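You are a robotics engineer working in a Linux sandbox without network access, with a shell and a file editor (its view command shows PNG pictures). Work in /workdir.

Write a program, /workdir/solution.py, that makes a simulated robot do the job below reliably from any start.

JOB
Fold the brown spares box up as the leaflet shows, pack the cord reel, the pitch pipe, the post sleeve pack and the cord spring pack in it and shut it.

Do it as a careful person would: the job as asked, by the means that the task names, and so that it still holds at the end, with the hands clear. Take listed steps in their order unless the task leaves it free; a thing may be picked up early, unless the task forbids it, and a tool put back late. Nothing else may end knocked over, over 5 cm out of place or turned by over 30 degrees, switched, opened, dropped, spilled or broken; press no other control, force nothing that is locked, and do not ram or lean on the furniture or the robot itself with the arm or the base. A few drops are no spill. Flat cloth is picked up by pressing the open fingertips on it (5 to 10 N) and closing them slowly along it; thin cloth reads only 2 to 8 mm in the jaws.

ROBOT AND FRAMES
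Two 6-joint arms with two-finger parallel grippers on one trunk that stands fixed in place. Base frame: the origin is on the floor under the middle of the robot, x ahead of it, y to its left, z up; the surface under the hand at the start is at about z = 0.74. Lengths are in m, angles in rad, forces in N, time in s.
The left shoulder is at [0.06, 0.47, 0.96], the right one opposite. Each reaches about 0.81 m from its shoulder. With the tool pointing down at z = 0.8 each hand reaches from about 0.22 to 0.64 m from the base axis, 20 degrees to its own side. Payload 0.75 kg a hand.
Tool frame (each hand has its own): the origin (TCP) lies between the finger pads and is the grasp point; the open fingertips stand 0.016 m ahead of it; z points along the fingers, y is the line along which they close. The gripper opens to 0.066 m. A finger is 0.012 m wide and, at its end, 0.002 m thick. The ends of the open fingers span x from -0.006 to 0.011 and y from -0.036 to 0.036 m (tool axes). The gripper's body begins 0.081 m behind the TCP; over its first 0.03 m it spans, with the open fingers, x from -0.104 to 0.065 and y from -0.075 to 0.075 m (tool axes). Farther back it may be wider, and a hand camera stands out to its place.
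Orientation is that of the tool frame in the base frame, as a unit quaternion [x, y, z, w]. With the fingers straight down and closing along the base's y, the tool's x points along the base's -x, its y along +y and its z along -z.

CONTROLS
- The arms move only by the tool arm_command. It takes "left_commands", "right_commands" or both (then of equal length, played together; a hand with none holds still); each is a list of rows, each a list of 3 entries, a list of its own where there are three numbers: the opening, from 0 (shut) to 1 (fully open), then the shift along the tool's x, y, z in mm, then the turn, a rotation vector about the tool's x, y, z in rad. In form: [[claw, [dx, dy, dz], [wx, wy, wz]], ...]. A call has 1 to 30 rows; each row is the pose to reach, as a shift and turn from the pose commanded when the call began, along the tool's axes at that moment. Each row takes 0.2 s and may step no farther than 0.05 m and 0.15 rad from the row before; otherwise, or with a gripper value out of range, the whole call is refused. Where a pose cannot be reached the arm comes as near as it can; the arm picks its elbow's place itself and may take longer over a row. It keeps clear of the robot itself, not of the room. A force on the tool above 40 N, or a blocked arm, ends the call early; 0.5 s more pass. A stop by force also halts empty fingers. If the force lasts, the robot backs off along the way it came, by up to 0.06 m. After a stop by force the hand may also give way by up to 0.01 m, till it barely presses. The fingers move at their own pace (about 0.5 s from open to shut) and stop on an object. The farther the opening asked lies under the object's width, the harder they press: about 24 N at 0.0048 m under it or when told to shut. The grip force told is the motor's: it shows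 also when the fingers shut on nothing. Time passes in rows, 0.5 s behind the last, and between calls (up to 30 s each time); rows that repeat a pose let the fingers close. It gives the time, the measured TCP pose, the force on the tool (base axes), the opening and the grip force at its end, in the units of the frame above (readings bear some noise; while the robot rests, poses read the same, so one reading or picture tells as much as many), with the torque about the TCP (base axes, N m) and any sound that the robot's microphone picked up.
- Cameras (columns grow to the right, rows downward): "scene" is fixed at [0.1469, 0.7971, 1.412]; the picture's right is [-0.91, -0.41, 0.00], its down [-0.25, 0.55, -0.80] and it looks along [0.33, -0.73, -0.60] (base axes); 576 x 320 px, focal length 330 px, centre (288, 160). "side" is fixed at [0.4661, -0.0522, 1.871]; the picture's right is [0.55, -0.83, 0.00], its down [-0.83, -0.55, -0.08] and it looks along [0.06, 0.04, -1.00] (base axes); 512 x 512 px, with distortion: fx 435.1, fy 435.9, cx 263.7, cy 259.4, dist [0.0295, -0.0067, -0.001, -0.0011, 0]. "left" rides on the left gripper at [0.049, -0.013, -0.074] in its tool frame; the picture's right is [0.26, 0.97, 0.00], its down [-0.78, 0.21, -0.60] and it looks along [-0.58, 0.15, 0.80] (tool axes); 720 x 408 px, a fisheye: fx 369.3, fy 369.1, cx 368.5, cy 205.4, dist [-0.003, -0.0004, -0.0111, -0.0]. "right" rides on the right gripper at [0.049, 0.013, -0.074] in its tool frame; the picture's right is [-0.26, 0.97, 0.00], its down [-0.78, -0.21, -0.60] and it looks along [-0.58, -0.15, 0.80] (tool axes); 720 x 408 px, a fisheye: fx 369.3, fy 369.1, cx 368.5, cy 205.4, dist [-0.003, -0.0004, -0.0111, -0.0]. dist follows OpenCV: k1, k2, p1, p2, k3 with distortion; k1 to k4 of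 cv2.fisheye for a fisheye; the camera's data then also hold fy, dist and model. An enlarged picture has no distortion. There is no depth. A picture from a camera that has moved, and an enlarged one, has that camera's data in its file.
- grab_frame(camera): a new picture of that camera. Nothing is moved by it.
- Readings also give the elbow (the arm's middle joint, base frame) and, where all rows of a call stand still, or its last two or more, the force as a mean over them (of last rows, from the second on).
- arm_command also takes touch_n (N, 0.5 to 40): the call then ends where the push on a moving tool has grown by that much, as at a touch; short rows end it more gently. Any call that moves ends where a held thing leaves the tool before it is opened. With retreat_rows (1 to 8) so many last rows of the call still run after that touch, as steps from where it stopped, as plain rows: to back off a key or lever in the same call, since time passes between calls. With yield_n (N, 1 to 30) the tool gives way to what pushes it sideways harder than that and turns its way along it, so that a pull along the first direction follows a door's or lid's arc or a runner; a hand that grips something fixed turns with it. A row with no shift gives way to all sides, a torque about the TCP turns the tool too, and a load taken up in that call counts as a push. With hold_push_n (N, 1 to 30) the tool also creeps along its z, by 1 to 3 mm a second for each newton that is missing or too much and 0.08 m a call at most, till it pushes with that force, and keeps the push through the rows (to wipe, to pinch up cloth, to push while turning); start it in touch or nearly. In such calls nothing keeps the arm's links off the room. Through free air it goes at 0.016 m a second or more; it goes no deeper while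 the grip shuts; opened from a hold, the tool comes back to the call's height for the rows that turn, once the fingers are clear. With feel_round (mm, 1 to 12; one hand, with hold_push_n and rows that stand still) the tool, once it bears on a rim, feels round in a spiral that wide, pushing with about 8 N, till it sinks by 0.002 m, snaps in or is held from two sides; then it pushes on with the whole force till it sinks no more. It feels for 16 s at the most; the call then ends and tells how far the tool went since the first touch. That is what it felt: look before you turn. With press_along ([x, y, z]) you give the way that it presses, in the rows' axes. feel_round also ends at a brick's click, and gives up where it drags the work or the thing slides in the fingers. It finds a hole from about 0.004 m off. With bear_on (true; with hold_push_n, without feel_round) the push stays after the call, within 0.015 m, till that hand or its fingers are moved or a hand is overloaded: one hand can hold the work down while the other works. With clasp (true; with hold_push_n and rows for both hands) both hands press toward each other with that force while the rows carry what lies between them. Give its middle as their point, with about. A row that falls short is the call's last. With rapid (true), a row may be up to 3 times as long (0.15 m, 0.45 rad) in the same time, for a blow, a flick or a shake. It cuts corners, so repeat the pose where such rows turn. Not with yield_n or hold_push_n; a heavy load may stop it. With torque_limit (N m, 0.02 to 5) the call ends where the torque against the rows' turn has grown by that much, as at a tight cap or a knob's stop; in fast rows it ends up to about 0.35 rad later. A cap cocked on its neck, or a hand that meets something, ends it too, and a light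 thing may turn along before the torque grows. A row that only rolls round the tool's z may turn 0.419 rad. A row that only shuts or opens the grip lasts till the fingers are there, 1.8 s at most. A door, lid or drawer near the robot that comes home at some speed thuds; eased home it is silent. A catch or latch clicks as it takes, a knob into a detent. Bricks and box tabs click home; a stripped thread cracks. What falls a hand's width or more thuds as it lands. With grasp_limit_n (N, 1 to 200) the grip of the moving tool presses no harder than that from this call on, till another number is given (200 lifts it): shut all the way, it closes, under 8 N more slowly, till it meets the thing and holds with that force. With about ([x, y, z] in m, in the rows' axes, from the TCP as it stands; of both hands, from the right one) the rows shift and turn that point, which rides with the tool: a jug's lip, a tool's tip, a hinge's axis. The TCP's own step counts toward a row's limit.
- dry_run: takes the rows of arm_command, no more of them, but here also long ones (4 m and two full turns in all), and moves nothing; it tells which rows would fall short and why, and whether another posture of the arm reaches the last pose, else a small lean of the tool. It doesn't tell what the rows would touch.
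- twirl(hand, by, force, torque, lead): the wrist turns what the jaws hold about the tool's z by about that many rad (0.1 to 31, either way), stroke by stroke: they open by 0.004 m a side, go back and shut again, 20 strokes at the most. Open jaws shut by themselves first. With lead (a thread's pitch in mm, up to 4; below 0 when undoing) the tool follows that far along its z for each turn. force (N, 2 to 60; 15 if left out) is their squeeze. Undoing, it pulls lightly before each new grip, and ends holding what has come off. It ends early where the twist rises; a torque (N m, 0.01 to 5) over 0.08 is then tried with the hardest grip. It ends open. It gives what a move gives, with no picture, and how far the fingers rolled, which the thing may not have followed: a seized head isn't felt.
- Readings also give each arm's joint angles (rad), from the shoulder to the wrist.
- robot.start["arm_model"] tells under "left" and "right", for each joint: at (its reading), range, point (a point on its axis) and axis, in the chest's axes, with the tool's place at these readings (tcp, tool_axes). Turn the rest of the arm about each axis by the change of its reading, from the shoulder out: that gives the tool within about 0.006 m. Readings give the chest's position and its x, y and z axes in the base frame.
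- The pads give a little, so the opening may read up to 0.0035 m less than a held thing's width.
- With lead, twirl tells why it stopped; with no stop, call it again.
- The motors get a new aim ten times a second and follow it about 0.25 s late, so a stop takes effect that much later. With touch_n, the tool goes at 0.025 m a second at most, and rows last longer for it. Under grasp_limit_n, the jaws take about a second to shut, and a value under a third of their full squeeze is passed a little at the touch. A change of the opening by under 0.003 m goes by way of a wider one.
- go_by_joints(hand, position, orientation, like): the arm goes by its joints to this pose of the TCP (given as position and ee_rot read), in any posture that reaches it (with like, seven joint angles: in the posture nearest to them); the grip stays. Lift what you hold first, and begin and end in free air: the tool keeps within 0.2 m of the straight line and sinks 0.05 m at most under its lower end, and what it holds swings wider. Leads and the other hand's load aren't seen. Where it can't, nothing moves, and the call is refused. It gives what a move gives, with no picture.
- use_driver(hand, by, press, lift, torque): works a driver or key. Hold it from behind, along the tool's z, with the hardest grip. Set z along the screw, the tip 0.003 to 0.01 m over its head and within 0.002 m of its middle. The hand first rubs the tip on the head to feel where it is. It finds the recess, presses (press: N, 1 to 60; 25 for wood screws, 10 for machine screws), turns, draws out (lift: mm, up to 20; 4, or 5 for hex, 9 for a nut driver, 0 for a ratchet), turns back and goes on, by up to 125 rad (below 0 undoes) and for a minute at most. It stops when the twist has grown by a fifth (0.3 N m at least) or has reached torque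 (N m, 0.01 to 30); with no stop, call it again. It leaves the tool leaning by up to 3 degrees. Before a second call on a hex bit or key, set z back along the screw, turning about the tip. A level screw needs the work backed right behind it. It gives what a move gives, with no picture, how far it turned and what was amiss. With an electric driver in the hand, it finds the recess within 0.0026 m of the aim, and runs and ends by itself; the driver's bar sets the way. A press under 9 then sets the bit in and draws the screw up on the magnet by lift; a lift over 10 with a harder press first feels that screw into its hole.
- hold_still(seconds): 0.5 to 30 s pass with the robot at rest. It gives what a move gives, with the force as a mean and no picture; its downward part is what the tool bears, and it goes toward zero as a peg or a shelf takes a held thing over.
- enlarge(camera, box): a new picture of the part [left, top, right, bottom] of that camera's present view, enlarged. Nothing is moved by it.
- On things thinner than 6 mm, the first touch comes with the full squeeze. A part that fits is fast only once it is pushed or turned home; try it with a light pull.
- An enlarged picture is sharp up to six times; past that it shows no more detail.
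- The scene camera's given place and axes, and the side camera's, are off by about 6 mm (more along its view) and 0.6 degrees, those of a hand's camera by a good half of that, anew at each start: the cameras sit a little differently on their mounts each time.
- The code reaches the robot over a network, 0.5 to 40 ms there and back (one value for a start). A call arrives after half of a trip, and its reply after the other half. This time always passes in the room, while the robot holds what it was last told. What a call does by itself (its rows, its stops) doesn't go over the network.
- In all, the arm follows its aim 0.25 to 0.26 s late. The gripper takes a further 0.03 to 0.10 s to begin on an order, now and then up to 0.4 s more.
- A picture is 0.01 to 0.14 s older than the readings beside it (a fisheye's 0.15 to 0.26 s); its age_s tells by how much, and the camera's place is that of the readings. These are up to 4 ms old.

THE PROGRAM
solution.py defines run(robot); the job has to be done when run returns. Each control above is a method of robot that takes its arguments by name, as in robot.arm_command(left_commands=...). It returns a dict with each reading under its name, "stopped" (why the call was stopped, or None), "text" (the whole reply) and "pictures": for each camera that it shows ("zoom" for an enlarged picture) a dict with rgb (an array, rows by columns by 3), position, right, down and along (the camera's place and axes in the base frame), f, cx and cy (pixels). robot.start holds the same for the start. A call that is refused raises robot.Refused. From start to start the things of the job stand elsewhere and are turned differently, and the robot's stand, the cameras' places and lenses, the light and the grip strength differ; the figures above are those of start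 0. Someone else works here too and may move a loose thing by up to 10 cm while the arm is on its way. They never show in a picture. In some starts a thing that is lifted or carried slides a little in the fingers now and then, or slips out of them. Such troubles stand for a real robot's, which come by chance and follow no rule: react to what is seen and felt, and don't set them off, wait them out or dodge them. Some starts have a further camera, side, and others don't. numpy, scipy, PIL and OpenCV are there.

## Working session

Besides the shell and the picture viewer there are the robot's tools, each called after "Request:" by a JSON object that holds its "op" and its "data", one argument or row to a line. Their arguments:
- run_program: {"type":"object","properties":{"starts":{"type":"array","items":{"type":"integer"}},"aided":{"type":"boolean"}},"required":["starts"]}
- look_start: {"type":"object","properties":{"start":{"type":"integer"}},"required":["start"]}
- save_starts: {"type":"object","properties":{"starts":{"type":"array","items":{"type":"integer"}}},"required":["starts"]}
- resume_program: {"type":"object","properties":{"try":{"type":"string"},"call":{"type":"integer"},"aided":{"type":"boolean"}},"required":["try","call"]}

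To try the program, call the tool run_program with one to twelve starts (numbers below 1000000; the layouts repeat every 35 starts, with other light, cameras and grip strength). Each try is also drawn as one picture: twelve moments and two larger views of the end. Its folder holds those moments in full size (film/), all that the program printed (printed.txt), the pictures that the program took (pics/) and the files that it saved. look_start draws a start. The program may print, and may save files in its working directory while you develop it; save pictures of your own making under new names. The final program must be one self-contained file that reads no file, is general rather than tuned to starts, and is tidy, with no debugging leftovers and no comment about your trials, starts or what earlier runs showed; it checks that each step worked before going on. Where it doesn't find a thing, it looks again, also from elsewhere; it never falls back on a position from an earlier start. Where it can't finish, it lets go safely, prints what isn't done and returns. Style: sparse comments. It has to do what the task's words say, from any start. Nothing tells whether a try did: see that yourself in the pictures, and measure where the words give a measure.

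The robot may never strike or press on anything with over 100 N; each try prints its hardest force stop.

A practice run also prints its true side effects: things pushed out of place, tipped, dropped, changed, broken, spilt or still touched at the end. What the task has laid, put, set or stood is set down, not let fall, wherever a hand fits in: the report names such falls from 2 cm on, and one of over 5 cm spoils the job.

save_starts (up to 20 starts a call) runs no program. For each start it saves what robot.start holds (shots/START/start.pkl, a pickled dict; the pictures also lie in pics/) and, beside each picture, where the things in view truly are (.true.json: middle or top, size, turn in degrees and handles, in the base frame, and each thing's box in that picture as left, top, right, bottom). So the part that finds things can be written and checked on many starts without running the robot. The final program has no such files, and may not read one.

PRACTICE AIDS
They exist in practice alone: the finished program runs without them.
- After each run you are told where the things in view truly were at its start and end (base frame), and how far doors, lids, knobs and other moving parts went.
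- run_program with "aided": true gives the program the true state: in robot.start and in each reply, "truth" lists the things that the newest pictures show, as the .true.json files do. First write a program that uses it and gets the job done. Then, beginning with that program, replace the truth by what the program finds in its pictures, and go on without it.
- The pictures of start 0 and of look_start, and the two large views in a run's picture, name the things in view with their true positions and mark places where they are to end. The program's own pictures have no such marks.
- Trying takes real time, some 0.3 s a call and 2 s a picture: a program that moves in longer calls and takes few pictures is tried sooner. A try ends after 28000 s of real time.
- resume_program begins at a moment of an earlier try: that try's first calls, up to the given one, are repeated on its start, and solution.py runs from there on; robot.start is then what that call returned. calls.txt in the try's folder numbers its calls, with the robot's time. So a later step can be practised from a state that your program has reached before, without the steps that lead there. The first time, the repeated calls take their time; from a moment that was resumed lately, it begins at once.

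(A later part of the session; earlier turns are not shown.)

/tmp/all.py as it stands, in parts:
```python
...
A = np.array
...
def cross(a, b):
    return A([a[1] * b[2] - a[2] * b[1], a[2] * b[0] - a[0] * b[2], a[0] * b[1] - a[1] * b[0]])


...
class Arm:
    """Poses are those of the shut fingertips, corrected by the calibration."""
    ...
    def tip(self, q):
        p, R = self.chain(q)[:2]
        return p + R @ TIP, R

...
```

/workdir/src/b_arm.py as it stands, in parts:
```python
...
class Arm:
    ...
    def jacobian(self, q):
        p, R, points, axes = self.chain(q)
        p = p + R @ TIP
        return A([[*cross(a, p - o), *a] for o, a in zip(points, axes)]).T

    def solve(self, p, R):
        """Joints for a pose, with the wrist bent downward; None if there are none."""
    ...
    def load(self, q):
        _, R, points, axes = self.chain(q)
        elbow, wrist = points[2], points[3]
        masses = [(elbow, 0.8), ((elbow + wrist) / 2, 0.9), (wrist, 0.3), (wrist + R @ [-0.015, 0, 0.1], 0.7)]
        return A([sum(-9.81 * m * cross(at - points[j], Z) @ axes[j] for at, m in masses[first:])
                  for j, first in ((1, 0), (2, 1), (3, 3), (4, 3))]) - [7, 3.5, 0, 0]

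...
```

Request:
{"op": "run_program", "data": {
  "starts": [0,5,18,19,30,7]
}}

```text
start 0: the program ran to its end; ended at 101 s after 50 calls; force stops 0; side effects: none; picture: runs/072_start0/film.png
truly, at the start (base frame, m): brown spares box middle [0.379, -0.107, 0.741], turned -18.0 degrees; cord reel middle [0.33, 0.404, 0.751], turned -4.0 degrees; brown spares box inside top [0.379, -0.105, 0.743], turned -18.0 degrees; pitch pipe middle [0.642, 0.283, 0.749], turned -42.0 degrees; post sleeve pack middle [0.291, -0.348, 0.75], turned 83.0 degrees; cord spring pack middle [0.669, -0.344, 0.749], turned 159.0 degrees; brown spares box right front ear middle [0.461, -0.251, 0.741], turned to -0.0 degrees (shut 90.0, open 0.0); brown spares box wall top middle [0.336, -0.242, 0.741], turned to -0.0 degrees (shut 90.0, open 0.0); brown spares box inner wall middle [0.327, -0.269, 0.741], turned to -0.0 degrees (shut 90.0, open 0.0); brown spares box front wall middle [0.345, -0.214, 0.741], turned to -0.0 degrees (shut 90.0, open 0.0); brown spares box right side middle [0.495, -0.144, 0.741], turned to 0.0 degrees (shut 90.0, open 0.0); brown spares box left lid wing middle [0.34, 0.139, 0.741], turned to 0.0 degrees (shut 90.0, open 0.0); brown spares box left back ear middle [0.296, 0.037, 0.741], turned to 0.0 degrees (shut 90.0, open 0.0); brown spares box lid middle [0.445, 0.102, 0.741], turned to 0.0 degrees (shut 90.0, open 0.0); brown spares box back wall middle [0.413, 0.0, 0.741], turned to -0.0 degrees (shut 90.0, open 0.0); brown spares box lid flap middle [0.477, 0.199, 0.741], turned to 0.0 degrees (shut 90.0, open 0.0)
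truly, at the end (base frame, m): brown spares box middle [0.379, -0.107, 0.741], turned -18.0 degrees; cord reel middle [0.33, 0.404, 0.751], turned -4.0 degrees; brown spares box inside top [0.379, -0.105, 0.743], turned -18.0 degrees; pitch pipe middle [0.642, 0.283, 0.749], turned -42.0 degrees; post sleeve pack middle [0.291, -0.348, 0.75], turned 83.0 degrees; cord spring pack middle [0.669, -0.344, 0.749], turned 159.0 degrees; brown spares box wall top middle [0.336, -0.242, 0.741], turned to -0.0 degrees (shut 90.0, open 0.0); brown spares box inner wall middle [0.327, -0.269, 0.741], turned to -0.0 degrees (shut 90.0, open 0.0); brown spares box front wall middle [0.345, -0.214, 0.741], turned to -0.0 degrees (shut 90.0, open 0.0); brown spares box left front ear middle [0.228, -0.177, 0.741], turned to -0.0 degrees (shut 90.0, open 0.0); brown spares box left lid wing middle [0.34, 0.139, 0.741], turned to 0.0 degrees (shut 90.0, open 0.0); brown spares box left side middle [0.262, -0.07, 0.741], turned to 0.0 degrees (shut 90.0, open 0.0); brown spares box lid flap middle [0.477, 0.199, 0.741], turned to 0.0 degrees (shut 90.0, open 0.0); brown spares box right front ear middle [0.461, -0.251, 0.741], turned to -0.0 degrees (shut 90.0, open 0.0); brown spares box lid middle [0.445, 0.102, 0.741], turned to 0.0 degrees (shut 90.0, open 0.0); brown spares box right side middle [0.495, -0.144, 0.741], turned to 0.0 degrees (shut 90.0, open 0.0)
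truly, parts that move: brown spares box right front ear turns from 90 (shut) to 0 (open) degrees: -0 at the start, -0 to -0 on the way, -0 at the end; brown spares box wall top turns from 90 (shut) to 0 (open) degrees: -0 at the start, -0 to -0 on the way, -0 at the end; brown spares box inner wall turns from 90 (shut) to 0 (open) degrees: -0 at the start, -0 to -0 on the way, -0 at the end; brown spares box front wall turns from 90 (shut) to 0 (open) degrees: -0 at the start, -0 to -0 on the way, -0 at the end; brown spares box right side turns from 90 (shut) to 0 (open) degrees: 0 at the start, 0 to 0 on the way, 0 at the end; brown spares box left lid wing turns from 90 (shut) to 0 (open) degrees: 0 at the start, 0 to 0 on the way, 0 at the end; brown spares box left back ear turns from 90 (shut) to 0 (open) degrees: 0 at the start, 0 to 0 on the way, 0 at the end; brown spares box lid turns from 90 (shut) to 0 (open) degrees: 0 at the start, 0 to 0 on the way, 0 at the end

start 5: the program ran to its end; ended at 101 s after 50 calls; force stops 0; side effects: none; picture: runs/072_start5/film.png
truly, at the start (base frame, m): brown spares box middle [0.419, 0.119, 0.741], turned -172.0 degrees; cord reel middle [0.348, 0.378, 0.751], turned 176.0 degrees; brown spares box inside top [0.419, 0.117, 0.743], turned -172.0 degrees; pitch pipe middle [0.539, 0.362, 0.749], turned -23.0 degrees; post sleeve pack middle [0.317, -0.304, 0.75], turned -81.0 degrees; cord spring pack middle [0.388, -0.306, 0.749], turned -107.0 degrees; brown spares box right lid wing middle [0.34, -0.117, 0.741], turned to 0.0 degrees (shut 90.0, open 0.0); brown spares box right back ear middle [0.314, -0.009, 0.741], turned to 0.0 degrees (shut 90.0, open 0.0); brown spares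 box lid middle [0.45, -0.098, 0.741], turned to 0.0 degrees (shut 90.0, open 0.0); brown spares box back wall middle [0.435, 0.008, 0.741], turned to -0.0 degrees (shut 90.0, open 0.0); brown spares box front wall middle [0.403, 0.23, 0.741], turned to -0.0 degrees (shut 90.0, open 0.0); brown spares box wall top middle [0.398, 0.259, 0.741], turned to -0.0 degrees (shut 90.0, open 0.0); brown spares box right front ear middle [0.282, 0.213, 0.741], turned to -0.0 degrees (shut 90.0, open 0.0); brown spares box inner wall middle [0.394, 0.287, 0.741], turned to -0.0 degrees (shut 90.0, open 0.0); brown spares box lid flap middle [0.465, -0.199, 0.741], turned to 0.0 degrees (shut 90.0, open 0.0); brown spares box right side middle [0.298, 0.102, 0.741], turned to 0.0 degrees (shut 90.0, open 0.0)
truly, at the end (base frame, m): brown spares box middle [0.419, 0.119, 0.741], turned -172.0 degrees; cord reel middle [0.348, 0.378, 0.751], turned 176.0 degrees; brown spares box inside top [0.419, 0.117, 0.743], turned -172.0 degrees; pitch pipe middle [0.539, 0.362, 0.749], turned -23.0 degrees; post sleeve pack middle [0.317, -0.304, 0.75], turned -81.0 degrees; cord spring pack middle [0.388, -0.306, 0.749], turned -107.0 degrees; brown spares box right front ear middle [0.282, 0.213, 0.741], turned to -0.0 degrees (shut 90.0, open 0.0); brown spares box inner wall middle [0.394, 0.287, 0.741], turned to -0.0 degrees (shut 90.0, open 0.0); brown spares box wall top middle [0.398, 0.259, 0.741], turned to -0.0 degrees (shut 90.0, open 0.0); brown spares box front wall middle [0.403, 0.23, 0.741], turned to -0.0 degrees (shut 90.0, open 0.0); brown spares box right lid wing middle [0.34, -0.117, 0.741], turned to 0.0 degrees (shut 90.0, open 0.0); brown spares box right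 side middle [0.298, 0.102, 0.741], turned to 0.0 degrees (shut 90.0, open 0.0); brown spares box lid flap middle [0.465, -0.199, 0.741], turned to 0.0 degrees (shut 90.0, open 0.0); brown spares box left front ear middle [0.523, 0.248, 0.741], turned to -0.0 degrees (shut 90.0, open 0.0); brown spares box lid middle [0.45, -0.098, 0.741], turned to 0.0 degrees (shut 90.0, open 0.0); brown spares box right back ear middle [0.314, -0.009, 0.741], turned to 0.0 degrees (shut 90.0, open 0.0)
truly, parts that move: brown spares box right lid wing turns from 90 (shut) to 0 (open) degrees: 0 at the start, 0 to 0 on the way, 0 at the end; brown spares box right back ear turns from 90 (shut) to 0 (open) degrees: 0 at the start, 0 to 0 on the way, 0 at the end; brown spares box lid turns from 90 (shut) to 0 (open) degrees: 0 at the start, 0 to 0 on the way, 0 at the end; brown spares box back wall turns from 90 (shut) to 0 (open) degrees: -0 at the start, -0 to -0 on the way, -0 at the end; brown spares box front wall turns from 90 (shut) to 0 (open) degrees: -0 at the start, -0 to -0 on the way, -0 at the end; brown spares box wall top turns from 90 (shut) to 0 (open) degrees: -0 at the start, -0 to -0 on the way, -0 at the end; brown spares box right front ear turns from 90 (shut) to 0 (open) degrees: -0 at the start, -0 to -0 on the way, -0 at the end; brown spares box inner wall turns from 90 (shut) to 0 (open) degrees: -0 at the start, -0 to -0 on the way, -0 at the end

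start 18: the program ran to its end; ended at 102 s after 50 calls; force stops 0; side effects: none; picture: runs/072_start18/film.png
truly, at the start (base frame, m): brown spares box middle [0.334, 0.105, 0.741], turned 165.0 degrees; cord reel middle [0.514, 0.472, 0.751], turned 110.0 degrees; brown spares box inside top [0.334, 0.103, 0.743], turned 165.0 degrees; pitch pipe middle [0.299, 0.399, 0.749], turned 95.0 degrees; post sleeve pack middle [0.215, -0.332, 0.75], turned -108.0 degrees; cord spring pack middle [0.39, -0.416, 0.749], turned 0.0 degrees; brown spares box back wall middle [0.304, -0.003, 0.741], turned to -0.0 degrees (shut 90.0, open 0.0); brown spares box lid middle [0.276, -0.106, 0.741], turned to 0.0 degrees (shut 90.0, open 0.0); brown spares box right lid wing middle [0.167, -0.08, 0.741], turned to 0.0 degrees (shut 90.0, open 0.0); brown spares box right back ear middle [0.187, 0.03, 0.741], turned to 0.0 degrees (shut 90.0, open 0.0); brown spares box left lid wing middle [0.383, -0.139, 0.741], turned to 0.0 degrees (shut 90.0, open 0.0); brown spares box left back ear middle [0.422, -0.035, 0.741], turned to 0.0 degrees (shut 90.0, open 0.0); brown spares box lid flap middle [0.249, -0.205, 0.741], turned to 0.0 degrees (shut 90.0, open 0.0); brown spares box right side middle [0.216, 0.138, 0.741], turned to 0.0 degrees (shut 90.0, open 0.0); brown spares box left side middle [0.452, 0.073, 0.741], turned to 0.0 degrees (shut 90.0, open 0.0); brown spares box wall top middle [0.371, 0.241, 0.741], turned to -0.0 degrees (shut 90.0, open 0.0)
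truly, at the end (base frame, m): brown spares box middle [0.334, 0.105, 0.741], turned 165.0 degrees; cord reel middle [0.514, 0.472, 0.751], turned 110.0 degrees; brown spares box inside top [0.334, 0.103, 0.743], turned 165.0 degrees; pitch pipe middle [0.299, 0.399, 0.749], turned 95.0 degrees; post sleeve pack middle [0.215, -0.332, 0.75], turned -108.0 degrees; cord spring pack middle [0.39, -0.416, 0.749], turned 0.0 degrees; brown spares box lid flap middle [0.249, -0.205, 0.741], turned to 0.0 degrees (shut 90.0, open 0.0); brown spares box wall top middle [0.371, 0.241, 0.741], turned to -0.0 degrees (shut 90.0, open 0.0); brown spares box inner wall middle [0.379, 0.269, 0.741], turned to -0.0 degrees (shut 90.0, open 0.0); brown spares box front wall middle [0.364, 0.213, 0.741], turned to -0.0 degrees (shut 90.0, open 0.0); brown spares box right front ear middle [0.246, 0.246, 0.741], turned to -0.0 degrees (shut 90.0, open 0.0); brown spares box lid middle [0.276, -0.106, 0.741], turned to 0.0 degrees (shut 90.0, open 0.0); brown spares box left lid wing middle [0.383, -0.139, 0.741], turned to 0.0 degrees (shut 90.0, open 0.0); brown spares box right side middle [0.216, 0.138, 0.741], turned to 0.0 degrees (shut 90.0, open 0.0); brown spares box left front ear middle [0.482, 0.181, 0.741], turned to -0.0 degrees (shut 90.0, open 0.0); brown spares box right lid wing middle [0.167, -0.08, 0.741], turned to 0.0 degrees (shut 90.0, open 0.0)
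truly, parts that move: brown spares box back wall turns from 90 (shut) to 0 (open) degrees: -0 at the start, -0 to -0 on the way, -0 at the end; brown spares box lid turns from 90 (shut) to 0 (open) degrees: 0 at the start, 0 to 0 on the way, 0 at the end; brown spares box right lid wing turns from 90 (shut) to 0 (open) degrees: 0 at the start, 0 to 0 on the way, 0 at the end; brown spares box right back ear turns from 90 (shut) to 0 (open) degrees: 0 at the start, 0 to 0 on the way, 0 at the end; brown spares box left lid wing turns from 90 (shut) to 0 (open) degrees: 0 at the start, 0 to 0 on the way, 0 at the end; brown spares box left back ear turns from 90 (shut) to 0 (open) degrees: 0 at the start, 0 to 0 on the way, 0 at the end; brown spares box lid flap turns from 90 (shut) to 0 (open) degrees: 0 at the start, 0 to 0 on the way, 0 at the end; brown spares box right side turns from 90 (shut) to 0 (open) degrees: 0 at the start, 0 to 0 on the way, 0 at the end

start 19: the program ran to its end; ended at 103 s after 50 calls; force stops 0; side effects: none; picture: runs/072_start19/film.png
truly, at the start (base frame, m): brown spares box middle [0.422, 0.036, 0.741], turned 177.0 degrees; cord reel middle [0.337, 0.32, 0.751], turned -6.0 degrees; brown spares box inside top [0.422, 0.034, 0.743], turned 177.0 degrees; pitch pipe middle [0.657, 0.275, 0.749], turned -112.0 degrees; post sleeve pack middle [0.707, -0.446, 0.75], turned -6.0 degrees; cord spring pack middle [0.345, -0.378, 0.749], turned 140.0 degrees; brown spares box right lid wing middle [0.3, -0.181, 0.741], turned to 0.0 degrees (shut 90.0, open 0.0); brown spares box right back ear middle [0.295, -0.07, 0.741], turned to 0.0 degrees (shut 90.0, open 0.0); brown spares box back wall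 middle [0.417, -0.076, 0.741], turned to -0.0 degrees (shut 90.0, open 0.0); brown spares box lid middle [0.412, -0.183, 0.741], turned to 0.0 degrees (shut 90.0, open 0.0); brown spares box right side middle [0.3, 0.042, 0.741], turned to 0.0 degrees (shut 90.0, open 0.0); brown spares box lid flap middle [0.407, -0.285, 0.741], turned to 0.0 degrees (shut 90.0, open 0.0); brown spares box left lid wing middle [0.523, -0.192, 0.741], turned to 0.0 degrees (shut 90.0, open 0.0); brown spares box left back ear middle [0.539, -0.081, 0.741], turned to 0.0 degrees (shut 90.0, open 0.0); brown spares box right front ear middle [0.305, 0.154, 0.741], turned to -0.0 degrees (shut 90.0, open 0.0); brown spares box front wall middle [0.427, 0.148, 0.741], turned to -0.0 degrees (shut 90.0, open 0.0)
truly, at the end (base frame, m): brown spares box middle [0.422, 0.036, 0.741], turned 177.0 degrees; cord reel middle [0.337, 0.32, 0.751], turned -6.0 degrees; brown spares box inside top [0.422, 0.034, 0.743], turned 177.0 degrees; pitch pipe middle [0.657, 0.275, 0.749], turned -112.0 degrees; post sleeve pack middle [0.707, -0.446, 0.75], turned -6.0 degrees; cord spring pack middle [0.345, -0.378, 0.749], turned 140.0 degrees; brown spares box right lid wing middle [0.3, -0.181, 0.741], turned to 0.0 degrees (shut 90.0, open 0.0); brown spares box right front ear middle [0.305, 0.154, 0.741], turned to -0.0 degrees (shut 90.0, open 0.0); brown spares box inner wall middle [0.43, 0.205, 0.741], turned to -0.0 degrees (shut 90.0, open 0.0); brown spares box lid flap middle [0.407, -0.285, 0.741], turned to 0.0 degrees (shut 90.0, open 0.0); brown spares box lid middle [0.412, -0.183, 0.741], turned to 0.0 degrees (shut 90.0, open 0.0); brown spares box wall top middle [0.429,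 0.177, 0.741], turned to -0.0 degrees (shut 90.0, open 0.0); brown spares box right back ear middle [0.295, -0.07, 0.741], turned to 0.0 degrees (shut 90.0, open 0.0); brown spares box front wall middle [0.427, 0.148, 0.741], turned to -0.0 degrees (shut 90.0, open 0.0); brown spares box back wall middle [0.417, -0.076, 0.741], turned to -0.0 degrees (shut 90.0, open 0.0); brown spares box right side middle [0.3, 0.042, 0.741], turned to 0.0 degrees (shut 90.0, open 0.0)
truly, parts that move: brown spares box right lid wing turns from 90 (shut) to 0 (open) degrees: 0 at the start, 0 to 0 on the way, 0 at the end; brown spares box right back ear turns from 90 (shut) to 0 (open) degrees: 0 at the start, 0 to 0 on the way, 0 at the end; brown spares box back wall turns from 90 (shut) to 0 (open) degrees: -0 at the start, -0 to -0 on the way, -0 at the end; brown spares box lid turns from 90 (shut) to 0 (open) degrees: 0 at the start, 0 to 0 on the way, 0 at the end; brown spares box right side turns from 90 (shut) to 0 (open) degrees: 0 at the start, 0 to 0 on the way, 0 at the end; brown spares box lid flap turns from 90 (shut) to 0 (open) degrees: 0 at the start, 0 to 0 on the way, 0 at the end; brown spares box left lid wing turns from 90 (shut) to 0 (open) degrees: 0 at the start, 0 to 0 on the way, 0 at the end; brown spares box left back ear turns from 90 (shut) to 0 (open) degrees: 0 at the start, 0 to 0 on the way, 0 at the end

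start 30: the program ran to its end; ended at 101 s after 50 calls; force stops 0; side effects: none; picture: runs/072_start30/film.png
truly, at the start (base frame, m): brown spares box middle [0.367, 0.064, 0.741], turned 168.0 degrees; cord reel middle [0.352, 0.578, 0.751], turned -100.0 degrees; brown spares box inside top [0.366, 0.062, 0.743], turned 168.0 degrees; pitch pipe middle [0.475, 0.287, 0.749], turned 168.0 degrees; post sleeve pack middle [0.684, -0.2, 0.75], turned 140.0 degrees; cord spring pack middle [0.531, -0.357, 0.749], turned 153.0 degrees; brown spares box inner wall middle [0.402, 0.23, 0.741], turned to -0.0 degrees (shut 90.0, open 0.0); brown spares box wall top middle [0.396, 0.202, 0.741], turned to -0.0 degrees (shut 90.0, open 0.0); brown spares box front wall middle [0.39, 0.174, 0.741], turned to -0.0 degrees (shut 90.0, open 0.0); brown spares box back wall middle [0.343, -0.046, 0.741], turned to -0.0 degrees (shut 90.0, open 0.0); brown spares box lid middle [0.321, -0.151, 0.741], turned to 0.0 degrees (shut 90.0, open 0.0); brown spares box right front ear middle [0.271, 0.199, 0.741], turned to -0.0 degrees (shut 90.0, open 0.0); brown spares box left front ear middle [0.509, 0.148, 0.741], turned to -0.0 degrees (shut 90.0, open 0.0); brown spares box left back ear middle [0.463, -0.071, 0.741], turned to 0.0 degrees (shut 90.0, open 0.0); brown spares box left lid wing middle [0.43, -0.177, 0.741], turned to 0.0 degrees (shut 90.0, open 0.0); brown spares box right back ear middle [0.224, -0.02, 0.741], turned to 0.0 degrees (shut 90.0, open 0.0)
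truly, at the end (base frame, m): brown spares box middle [0.367, 0.064, 0.741], turned 168.0 degrees; cord reel middle [0.352, 0.578, 0.751], turned -100.0 degrees; brown spares box inside top [0.366, 0.062, 0.743], turned 168.0 degrees; pitch pipe middle [0.475, 0.287, 0.749], turned 168.0 degrees; post sleeve pack middle [0.684, -0.2, 0.75], turned 140.0 degrees; cord spring pack middle [0.531, -0.357, 0.749], turned 153.0 degrees; brown spares box lid flap middle [0.299, -0.251, 0.741], turned to 0.0 degrees (shut 90.0, open 0.0); brown spares box right front ear middle [0.271, 0.199, 0.741], turned to -0.0 degrees (shut 90.0, open 0.0); brown spares box inner wall middle [0.402, 0.23, 0.741], turned to -0.0 degrees (shut 90.0, open 0.0); brown spares box lid middle [0.321, -0.151, 0.741], turned to 0.0 degrees (shut 90.0, open 0.0); brown spares box wall top middle [0.396, 0.202, 0.741], turned to -0.0 degrees (shut 90.0, open 0.0); brown spares box front wall middle [0.39, 0.174, 0.741], turned to -0.0 degrees (shut 90.0, open 0.0); brown spares box right lid wing middle [0.211, -0.131, 0.741], turned to 0.0 degrees (shut 90.0, open 0.0); brown spares box left lid wing middle [0.43, -0.177, 0.741], turned to 0.0 degrees (shut 90.0, open 0.0); brown spares box right side middle [0.247, 0.089, 0.741], turned to 0.0 degrees (shut 90.0, open 0.0); brown spares box back wall middle [0.343, -0.046, 0.741], turned to -0.0 degrees (shut 90.0, open 0.0)
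truly, parts that move: brown spares box inner wall turns from 90 (shut) to 0 (open) degrees: -0 at the start, -0 to -0 on the way, -0 at the end; brown spares box wall top turns from 90 (shut) to 0 (open) degrees: -0 at the start, -0 to -0 on the way, -0 at the end; brown spares box front wall turns from 90 (shut) to 0 (open) degrees: -0 at the start, -0 to -0 on the way, -0 at the end; brown spares box back wall turns from 90 (shut) to 0 (open) degrees: -0 at the start, -0 to -0 on the way, -0 at the end; brown spares box lid turns from 90 (shut) to 0 (open) degrees: 0 at the start, 0 to 0 on the way, 0 at the end; brown spares box right front ear turns from 90 (shut) to 0 (open) degrees: -0 at the start, -0 to -0 on the way, -0 at the end; brown spares box left front ear turns from 90 (shut) to 0 (open) degrees: -0 at the start, -0 to -0 on the way, -0 at the end; brown spares box left back ear turns from 90 (shut) to 0 (open) degrees: 0 at the start, 0 to 0 on the way, 0 at the end

start 7: the program ran to its end; ended at 102 s after 50 calls; force stops 0; side effects: none; picture: runs/072_start7/film.png
truly, at the start (base frame, m): brown spares box middle [0.462, -0.078, 0.741], turned -168.0 degrees; cord reel middle [0.548, 0.292, 0.751], turned 138.0 degrees; brown spares box inside top [0.462, -0.08, 0.743], turned -168.0 degrees; pitch pipe middle [0.357, 0.324, 0.749], turned -180.0 degrees; post sleeve pack middle [0.296, -0.434, 0.75], turned 104.0 degrees; cord spring pack middle [0.416, -0.523, 0.749], turned -30.0 degrees; brown spares box inner wall middle [0.427, 0.088, 0.741], turned to -0.0 degrees (shut 90.0, open 0.0); brown spares box right front ear middle [0.319, 0.007, 0.741], turned to -0.0 degrees (shut 90.0, open 0.0); brown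 spares box wall top middle [0.433, 0.06, 0.741], turned to -0.0 degrees (shut 90.0, open 0.0); brown spares box front wall middle [0.439, 0.032, 0.741], turned to -0.0 degrees (shut 90.0, open 0.0); brown spares box right back ear middle [0.365, -0.213, 0.741], turned to 0.0 degrees (shut 90.0, open 0.0); brown spares box right lid wing middle [0.398, -0.319, 0.741], turned to 0.0 degrees (shut 90.0, open 0.0); brown spares box back wall middle [0.485, -0.188, 0.741], turned to -0.0 degrees (shut 90.0, open 0.0); brown spares box right side middle [0.342, -0.103, 0.741], turned to 0.0 degrees (shut 90.0, open 0.0); brown spares box lid middle [0.507, -0.293, 0.741], turned to 0.0 degrees (shut 90.0, open 0.0); brown spares box left front ear middle [0.558, 0.057, 0.741], turned to -0.0 degrees (shut 90.0, open 0.0)
truly, at the end (base frame, m): brown spares box middle [0.462, -0.078, 0.741], turned -168.0 degrees; cord reel middle [0.548, 0.292, 0.751], turned 138.0 degrees; brown spares box inside top [0.462, -0.08, 0.743], turned -168.0 degrees; pitch pipe middle [0.357, 0.324, 0.749], turned -180.0 degrees; post sleeve pack middle [0.296, -0.434, 0.75], turned 104.0 degrees; cord spring pack middle [0.416, -0.523, 0.749], turned -30.0 degrees; brown spares box right back ear middle [0.365, -0.213, 0.741], turned to 0.0 degrees (shut 90.0, open 0.0); brown spares box right side middle [0.342, -0.103, 0.741], turned to 0.0 degrees (shut 90.0, open 0.0); brown spares box right lid wing middle [0.398, -0.319, 0.741], turned to 0.0 degrees (shut 90.0, open 0.0); brown spares box back wall middle [0.485, -0.188, 0.741], turned to -0.0 degrees (shut 90.0, open 0.0); brown spares box inner wall middle [0.427, 0.088, 0.741], turned to -0.0 degrees (shut 90.0, open 0.0);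 brown spares box lid middle [0.507, -0.293, 0.741], turned to 0.0 degrees (shut 90.0, open 0.0); brown spares box wall top middle [0.433, 0.06, 0.741], turned to -0.0 degrees (shut 90.0, open 0.0); brown spares box right front ear middle [0.319, 0.007, 0.741], turned to -0.0 degrees (shut 90.0, open 0.0); brown spares box front wall middle [0.439, 0.032, 0.741], turned to -0.0 degrees (shut 90.0, open 0.0); brown spares box lid flap middle [0.528, -0.393, 0.741], turned to 0.0 degrees (shut 90.0, open 0.0)
truly, parts that move: brown spares box inner wall turns from 90 (shut) to 0 (open) degrees: -0 at the start, -0 to -0 on the way, -0 at the end; brown spares box right front ear turns from 90 (shut) to 0 (open) degrees: -0 at the start, -0 to -0 on the way, -0 at the end; brown spares box wall top turns from 90 (shut) to 0 (open) degrees: -0 at the start, -0 to -0 on the way, -0 at the end; brown spares box front wall turns from 90 (shut) to 0 (open) degrees: -0 at the start, -0 to -0 on the way, -0 at the end; brown spares box right back ear turns from 90 (shut) to 0 (open) degrees: 0 at the start, 0 to 0 on the way, 0 at the end; brown spares box right lid wing turns from 90 (shut) to 0 (open) degrees: 0 at the start, 0 to 0 on the way, 0 at the end; brown spares box back wall turns from 90 (shut) to 0 (open) degrees: -0 at the start, -0 to -0 on the way, -0 at the end; brown spares box right side turns from 90 (shut) to 0 (open) degrees: 0 at the start, 0 to 0 on the way, 0 at the end
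```

```bash
cd /workdir; cat > /tmp/t9.py <<'E'
import numpy as np,glob
np.set_printoptions(precision=1,suppress=True,linewidth=220)
for f in sorted(glob.glob('runs/072*/fr.npy')):
    D=np.load(f)
    for side in 1,-1:
        d=D[D[:,1]==side]; out=[]
        for j in range(6):
            st=d[:,8+j]; e=d[:,14+j]*1000; ok=(d[:,0]==1)&(np.abs(st)>0.09); s=np.sign(st)
            L=d[:,20+j-1] if 1<=j<=4 else 0*s
            Xm=np.c_[-s,np.ones(len(s)),L-L.mean(),-s*(np.abs(L)-np.abs(L).mean())][:, :4 if 1<=j<=4 else 2]
            c=np.linalg.lstsq(Xm[ok],e[ok],rcond=None)[0]; r=e-Xm@c; fast=(d[:,0]==0)&(np.abs(st)>0.09)
            out.append(f'{c} sd {r[ok].std():.1f}/{np.mean((r*s)[fast]):.1f},{(r*s)[fast].std():.1f}'.replace('  ',' '))
        print(f[14:-7].rjust(2),side,' | '.join(out))
print(d[:,20:24].mean(0),d[:,20:24].std(0))
E
python3 /tmp/t9.py
```

```text
 0 1 [2.5 4.2] sd 4.7/0.7,2.9 | [17.3 4.2 2.  1.2] sd 3.7/-0.5,3.6 | [9.5 3.7 1.4 0.4] sd 3.0/0.8,4.7 | [ 5.5 -11.  0.  5.8] sd 6.8/-1.9,7.6 | [ 5.2 -1.1 -3.9 -5. ] sd 3.5/0.1,4.6 | [2.6 7.9] sd 5.7/-3.7,5.3
 0 -1 [2.8 0.4] sd 2.5/2.5,3.7 | [19.9 4.8 2.2 1.2] sd 2.8/0.6,2.4 | [8.3 1.5 4.7 2.9] sd 4.0/1.4,3.9 | [ 5.2 -1.7 7.2 4.6] sd 7.7/0.5,6.4 | [ 5.9 -1.2  7.1 -10.4] sd 3.3/0.4,3.6 | [4. 0.2] sd 6.1/1.1,5.6
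18 1 [3.1 1.9] sd 3.5/-0.4,3.3 | [19.5 5.3 2.5 0.9] sd 1.4/0.0,1.7 | [8.2 0.2 0. 0.1] sd 2.9/-1.2,2.4 | [ 4.1 -1.9 11. -5.3] sd 7.3/-2.4,4.0 | [ 5.6 2.3 -0.9 -6.1] sd 3.4/-0.9,4.3 | [3.3 2.8] sd 5.8/-3.0,4.7
18 -1 [ 2.8 -2.5] sd 5.3/1.3,3.0 | [18.1 4.7 1.8 0.7] sd 2.9/0.1,3.3 | [ 9.4 2.6 4. -0.5] sd 3.1/1.8,4.9 | [ 4.9 11.6 7.7 -4.8] sd 7.9/1.9,5.7 | [ 5.1 0.3 -7.4 4.5] sd 3.5/0.9,5.2 | [ 1.7 -7.4] sd 8.0/-2.4,4.8
19 1 [3.1 4. ] sd 5.0/1.3,2.9 | [18.  6.8 1.8 0.9] sd 3.2/0.6,3.0 | [8. 1.1 1.8 1.1] sd 2.4/1.1,4.6 | [ 4.1 -11.5  8.2  2.3] sd 6.8/-2.8,3.3 | [ 6.3  3.5 -6.3 -12.4] sd 3.7/0.3,4.9 | [2.7 8. ] sd 6.7/-4.4,4.2
19 -1 [ 2.4 -0.5] sd 3.9/1.1,2.7 | [17.5 5.2 2.2 1.2] sd 2.2/-1.4,2.6 | [8.4 1.3 0.4 3.6] sd 2.7/-1.4,4.3 | [ 5.2 6.8 -4.8 6.6] sd 7.6/0.3,7.3 | [ 5.2 1. -6.6 5. ] sd 2.9/0.7,3.8 | [ 1.8 -3.6] sd 7.0/-2.1,5.2
30 1 [1.8 2. ] sd 3.2/0.3,2.9 | [17.4 3.4 2.  1.5] sd 2.3/-1.4,4.1 | [ 9.4 3.2 2.4 -2.4] sd 3.3/-1.4,3.7 | [ 5.8 -3. -1.3 8. ] sd 6.3/-1.5,6.9 | [ 5.8 -0.8 0. -0.5] sd 3.6/-0.2,3.0 | [0.8 3.6] sd 4.8/-2.9,6.7
30 -1 [ 3.1 -2.2] sd 4.4/1.8,2.5 | [19.5 3.4 2.2 1.3] sd 3.0/-0.3,4.6 | [ 7.9 4.5 1.9 -2.1] sd 4.0/1.1,4.1 | [4.6 9.2 4.5 0.4] sd 6.8/1.8,4.2 | [ 5.4 -0.1 -1.5 5.2] sd 4.4/0.1,3.0 | [ 2.9 -5.5] sd 6.1/-1.2,5.4
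 5 1 [2.6 2.3] sd 3.5/1.4,3.3 | [17.4 7.  2.  1.4] sd 2.1/-0.7,3.1 | [7.9 0.4 0.8 3.5] sd 3.6/-1.1,4.7 | [ 4.4 -4.6 8.8 1.1] sd 6.0/-1.3,6.3 | [ 5.2 2.5 -3.8 3.3] sd 4.3/0.5,4.0 | [2. 5.6] sd 5.0/-0.8,6.4
 5 -1 [ 2.8 -3.1] sd 4.0/1.3,4.2 | [17.9 2.1 2.  0.9] sd 3.2/-0.1,4.6 | [ 9.3 4.5 1.4 -3.6] sd 3.5/-0.7,5.2 | [ 4.4 10.9 1.4 2.2] sd 6.5/-0.4,6.4 | [ 5.6 -0.7 -18.1  0.5] sd 3.9/1.1,3.4 | [ 2.3 -8.8] sd 6.4/-4.0,7.1
 7 1 [3.5 3.7] sd 4.9/1.2,4.9 | [18.6 4.5 2.6 1.3] sd 2.7/-1.0,4.0 | [9.3 2.7 1.7 1.8] sd 4.7/2.0,5.7 | [ 4.3 -9.  2.7 -7.1] sd 7.5/-1.8,6.1 | [ 7.7  1. -17.9 -11.7] sd 4.4/0.8,3.1 | [4. 6.6] sd 7.3/-2.4,6.5
 7 -1 [2.8 0.2] sd 3.1/1.5,4.7 | [19.1 5.3 2.1 1. ] sd 2.7/-0.6,5.5 | [10.  0.2 -2.8 -2.4] sd 3.6/-1.8,5.3 | [ 5.2  1.3  6.7 -16. ] sd 6.4/-2.4,8.2 | [ 6.6 1.1 -0.5 2.2] sd 3.6/2.2,4.0 | [2.2 0.3] sd 5.4/-3.8,6.3
[ 7.2  3.9 -0.1  0.1] [2.1 0.3 0.1 0.1]
```

```bash
cd /workdir; cat > /tmp/t9.py <<'E'
import sys; sys.path.insert(0,'/workdir/dev')
from devlib import *
np.set_printoptions(precision=1,suppress=True,linewidth=220)
for f in sorted(glob.glob('runs/072*/fr.npy')):
    D=np.load(f)
    for side in 1,-1:
        arm=Arm('left' if side>0 else 'right'); d=D[D[:,1]==side]; Xs=[];Y=[];K=[];S=[]
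        for r in d:
            q=r[2:8]; p=arm.tip(q)[0]-[0.35,0.2*side,1]; Ji=np.linalg.inv(arm.jacobian(q)); G=np.block([[np.eye(3),-np.cross(np.eye(3),p)*-1],[np.zeros((3,3)),np.eye(3)]])
            G[:3,3:]=A([cross(e,p) for e in np.eye(3)]).T
            M=Ji@G
            for j in range(6):
                x=np.zeros(6+6+4+4); x[:6]=M[j]; s=np.sign(r[8+j]); x[6+j]=-s
                if 1<=j<=4: x[12+j-1]=r[20+j-1]; x[16+j-1]=-s*abs(r[20+j-1])
                Xs.append(x); Y.append(r[14+j]*1000); K.append((j,r[0],abs(r[8+j]))); S.append(s)
        Xs,Y,K,S=map(A,(Xs,Y,K,S)); ok=(K[:,1]==1)&(K[:,2]>0.09); fast=(K[:,1]==0)&(K[:,2]>0.09)
        use=[*range(12),12,13,16,17,15,19]
        c=np.linalg.lstsq(Xs[ok][:,use],Y[ok],rcond=None)[0]; r=Y-Xs[:,use]@c
        print(f[14:-7].rjust(2),side,'G',c[:6],'f',c[6:12],'g',c[12:14],'fl',c[14:16].round(2).tolist(),'w',c[16:],'sd',A([r[ok&(K[:,0]==j)].std() for j in range(6)]),'fast',A([(r*S)[fast&(K[:,0]==j)].mean() for j in range(6)]),A([(r*S)[fast&(K[:,0]==j)].std() for j in range(6)]))
E
python3 /tmp/t9.py | sed 's/  */ /g'
```

```text
 0 1 G [ 0.5 0.2 7.2 -17.7 -12.5 0.6] f [2.5 9.3 7.5 5. 5.1 2.6] g [2.5 1.6] fl [1.19, 0.58] w [ 7.6 -2.6] sd [1.5 2.3 2.6 2.6 2.5 3.4] fast [-0.8 0.5 0.7 -1. 1.3 -3.4] [2.4 2.7 4.6 3.6 3.4 3.4]
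 0 -1 G [ 0.5 0.2 6.9 8.2 -19.2 0.8] f [ 3. 10.9 -3.3 4.2 7.1 4.6] g [2.7 1.6] fl [1.28, 3.03] w [ 4.5 -9.4] sd [2. 2.8 3.6 3.1 3.3 4.2] fast [ 1.5 0.3 0.2 -2. 1.1 0.4] [1.6 2.8 3.8 6.1 3. 3.4]
18 1 G [ 1.3 -0.1 8.5 -12.3 -18.3 0.3] f [ 3.2 13.4 6.6 3.2 6.4 3.9] g [2.8 2.2] fl [0.89, 0.53] w [ 0.3 -4.4] sd [1.5 1.4 2.2 3.5 2.8 3.1] fast [-1.3 -0.2 -1.5 -1.9 -0.3 -2.1] [1.9 2.1 2.5 3.9 4.6 4.9]
18 -1 G [ -0.4 0.2 9. 19.6 -14.3 0.6] f [ 3.5 13.5 11.5 3.3 4.6 3.1] g [3.2 1.2] fl [0.64, -0.48] w [3.4 5.8] sd [1.5 2.6 2.9 3.5 2.7 3.6] fast [-0.1 -1.1 0.8 -0.7 2.4 -1.6] [1.6 3.1 4.9 3.3 4.2 2.5]
19 1 G [ 0.1 0.2 7.5 -16.6 -8.5 -0.8] f [ 3. 12.7 3.5 3.8 7.1 2.9] g [2.8 1.3] fl [0.84, 1.2] w [ 3.2 -11.5] sd [1.9 1.9 2.6 3. 3.3 3.6] fast [-0. 0.5 0.4 -1.5 0.9 -2.8] [2.4 2.3 4.4 3.5 4. 4.5]
19 -1 G [ -0.1 0.6 8.5 16. -17.2 0.6] f [ 2.9 8.9 -6.4 3.6 4.5 2.9] g [3.1 1.2] fl [1.19, 3.87] w [3.8 7.1] sd [1.4 2.1 2.1 1.8 2.5 3.5] fast [-0.2 -2.1 -1.6 -1.4 1.4 -2.1] [2.2 3. 4.1 2.8 4.1 2. ]
30 1 G [ 0.8 0.1 6. -10.8 -14.8 -0.1] f [ 1.9 6.5 18.2 5. 5.7 1. ] g [2.1 1.9] fl [1.55, -2.12] w [5.8 1.9] sd [1.8 1.9 2.9 2.6 3.1 3.4] fast [-0.6 -0.7 -1.7 -1. 0.7 -3. ] [2.8 3.9 3.6 4.5 3.2 4.9]
30 -1 G [ 0.2 0.3 7.7 16.7 -14.3 0.2] f [ 3.5 9.7 15.5 3.1 4.8 4. ] g [2.5 2. ] fl [1.33, -1.85] w [8.7 7.2] sd [2.4 2. 3.6 3. 2.9 3.6] fast [ 0.7 -0.2 0.8 -0.7 1.3 -0.9] [2.8 4.7 5.2 2.4 2.6 4.5]
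 5 1 G [ 0.9 -0.1 6.6 -12. -12.9 -0.7] f [ 2.6 8. -6.8 3.8 4.5 2.3] g [2.5 1.6] fl [1.38, 3.85] w [4.2 5.9] sd [1.9 2.4 3.6 2.6 3.8 3.6] fast [ 0.5 -0.6 -1.3 -0.9 0.8 -0.1] [3.5 3.5 4.2 3.5 3.4 5.8]
 5 -1 G [ -0.1 -0. 7.5 17.6 -12.3 0.6] f [ 3.4 11.1 23.1 2.9 5.4 3.6] g [2.4 1.5] fl [0.91, -3.47] w [-5. 2.5] sd [2. 2. 3.3 2.6 3.2 3.6] fast [ 0.2 0.1 -0.7 -2.5 2.4 -3.2] [2. 4.3 4.7 4.6 2.6 4.1]
 7 1 G [ 0.9 -0. 9.6 -18.9 -17.6 1.1] f [3.5 9.4 1.2 3.3 8.6 4.4] g [3.1 2.3] fl [1.34, 2.13] w [-8.1 -9.2] sd [2.1 2.4 3.9 2.9 3.8 4. ] fast [-0.3 -0.6 1.2 -0.3 1.8 -1.6] [2.5 3.6 5.3 2.1 3.3 4.1]
 7 -1 G [ 1.1 0.8 6.8 9.8 -16.1 0.3] f [ 2.9 11.4 17.3 4.2 6.5 2.9] g [2.3 2.1] fl [1.08, -1.76] w [-0.4 3.8] sd [2.5 2.7 3. 3.3 2.8 4.3] fast [ 0.9 -0.8 -1.5 -3.7 2.5 -3.7] [3.6 5.5 4.1 7.2 3.4 4.5]
```

```bash
cd /workdir; python3 -c "
import pickle; d=pickle.load(open('shots/0/start.pkl','rb')); print({k:v for k,v in d.items() if k.startswith('left')})"
grep -l "left the tool" runs/*/log.txt | tr '\n' ' '; grep -h ">>" runs/069*/log.txt runs/070*/log.txt | cut -c1-110 | head -30
cat > /tmp/t10.py <<'E'
import sys; sys.path.insert(0,'/workdir/dev')
from devlib import *
np.set_printoptions(precision=2,suppress=True,linewidth=220)
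rows=[]; n=0
for f in sorted(glob.glob('runs/072*/fr.npy')):
    D=np.load(f)
    for side in 1,-1:
        arm=Arm('left' if side>0 else 'right')
        for r in D[D[:,1]==side]:
            q=r[2:8]; p=arm.tip(q)[0]-[0.35,0.2*side,1]; G=np.eye(6); G[:3,3:]=A([cross(e,p) for e in np.eye(3)]).T
            M=np.linalg.inv(arm.jacobian(q))@G
            for j in range(6):
                if abs(r[8+j])>0.09: rows.append((n,j,r[0],np.sign(r[8+j]),r[20+j-1] if 1<=j<=4 else 0,r[14+j]*1000,*M[j],q[j]))
        n+=1
R=A(rows); N=n; a,j,kind,s,L,Y=R[:,:6].T; a=a.astype(int); j=j.astype(int)
def design(per):
    cols=[R[:,6+k]*(a==i) for i in range(N) for k in range(6)]
    for k in range(6): cols+=[-s*(j==k),(j==k)*L,-s*(j==k)*np.abs(L),-s*(j==k)*(kind==0)]
    for name,k in per:
        for i in range(N): cols.append((a==i)*(j==k)*(L if name=='g' else -s))
    return A(cols).T
for per in [],[('g',1),('g',2)],[('f',k) for k in range(6)]:
    Xm=design(per); lam=np.r_[np.zeros(6*N+24)+1e-3,np.ones(len(per)*N)*3]
    c=np.linalg.solve(Xm.T@Xm+np.diag(lam),Xm.T@Y); r=Y-Xm@c
    print(per,'sd',A([r[j==k].std() for k in range(6)])); print(c[6*N:6*N+24].reshape(6,4).T); print(c[6*N+24:].reshape(-1,N) if per else '')
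E
python3 /tmp/t10.py
```

```text
{'left_position': [0.3379, 0.1048, 1.0399], 'left_ee_rot': [0.001, 1.0, 0.006, -0.005], 'left_contact_force': [0.3, 0.0, 0.4], 'left_ft_torque': [0.04, -0.02, 0.02], 'left_grip_width': 0.0659, 'left_finger_force': 0.1, 'left_joint angles': [0.92, 0.365, 0.0, 1.138, 0.002, 1.655, 0.916], 'left_elbow': [0.159, 0.341, 1.2188]}
runs/034_start5/log.txt runs/037_start5/log.txt runs/038_start5/log.txt runs/044_start5/log.txt runs/045_start5/log.txt runs/046_start5/log.txt runs/047_start5/log.txt runs/048_start5/log.txt runs/069_start5/log.txt    >> 258 stopped in row 3 (left hand): the held thing left the tool; the commanded pose is now the measured o
   >> 260 stopped in row 2 (left hand): the held thing left the tool; the commanded pose is now the measured o
   >> 281 heard: click, click
[] sd [2.17 2.73 3.57 3.04 3.38 3.99]
[[ 2.99 11.13  9.62  3.54  5.68  3.14]
 [ 0.    2.6   1.59 10.49  3.2   0.  ]
 [ 0.    1.03 -0.13  0.74  1.02  0.  ]
 [ 0.01  0.31  0.38  0.49 -1.24  2.06]]

[('g', 1), ('g', 2)] sd [2.15 2.72 3.56 3.02 3.36 3.94]
[[ 2.99 11.13  9.62  3.54  5.68  3.13]
 [ 0.    2.6   1.59 10.52  3.21  0.  ]
 [ 0.    1.03 -0.13  0.76  1.01  0.  ]
 [ 0.01  0.31  0.38  0.48 -1.23  2.06]]
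[[-0.02 -0.04 -0.04  0.38 -0.03  0.46 -0.23 -0.2  -0.06 -0.17  0.35 -0.39]
 [-0.01  0.08  0.25 -0.2  -0.2  -0.65  0.01 -0.1   0.2  -0.01  0.27  0.37]]
[('f', 0), ('f', 1), ('f', 2), ('f', 3), ('f', 4), ('f', 5)] sd [2.13 2.62 3.49 2.97 3.32 3.9 ]
[[ 2.99 11.13  9.65  3.54  5.68  3.14]
 [ 0.    2.61  1.59 10.56  3.25  0.  ]
 [ 0.    1.03 -0.14  0.74  1.05  0.  ]
 [ 0.01  0.31  0.38  0.49 -1.25  2.07]]
[[-0.21 -0.35  0.6   0.28 -0.1  -0.18 -0.67  0.31 -0.5   0.41  0.54 -0.13]
 [-0.77  1.18  0.99 -0.49 -0.08 -0.73 -0.49  0.7  -0.57 -0.81  0.24  0.85]
 [ 0.34 -0.69 -0.21  0.38 -0.99  0.1   0.92 -1.02 -0.57  0.51 -0.12  1.34]
 [ 0.95  0.38 -0.24 -0.59  0.03 -0.24  0.89 -0.76 -0.08 -0.67 -0.38  0.72]
 [-0.79  0.29  0.36 -0.72  0.12 -0.45  0.3   0.04 -0.23 -0.63  1.16  0.54]
 [-0.07  0.66  0.62 -0.35 -0.11 -0.33 -1.54  0.38 -1.29  0.78  0.92  0.33]]
```

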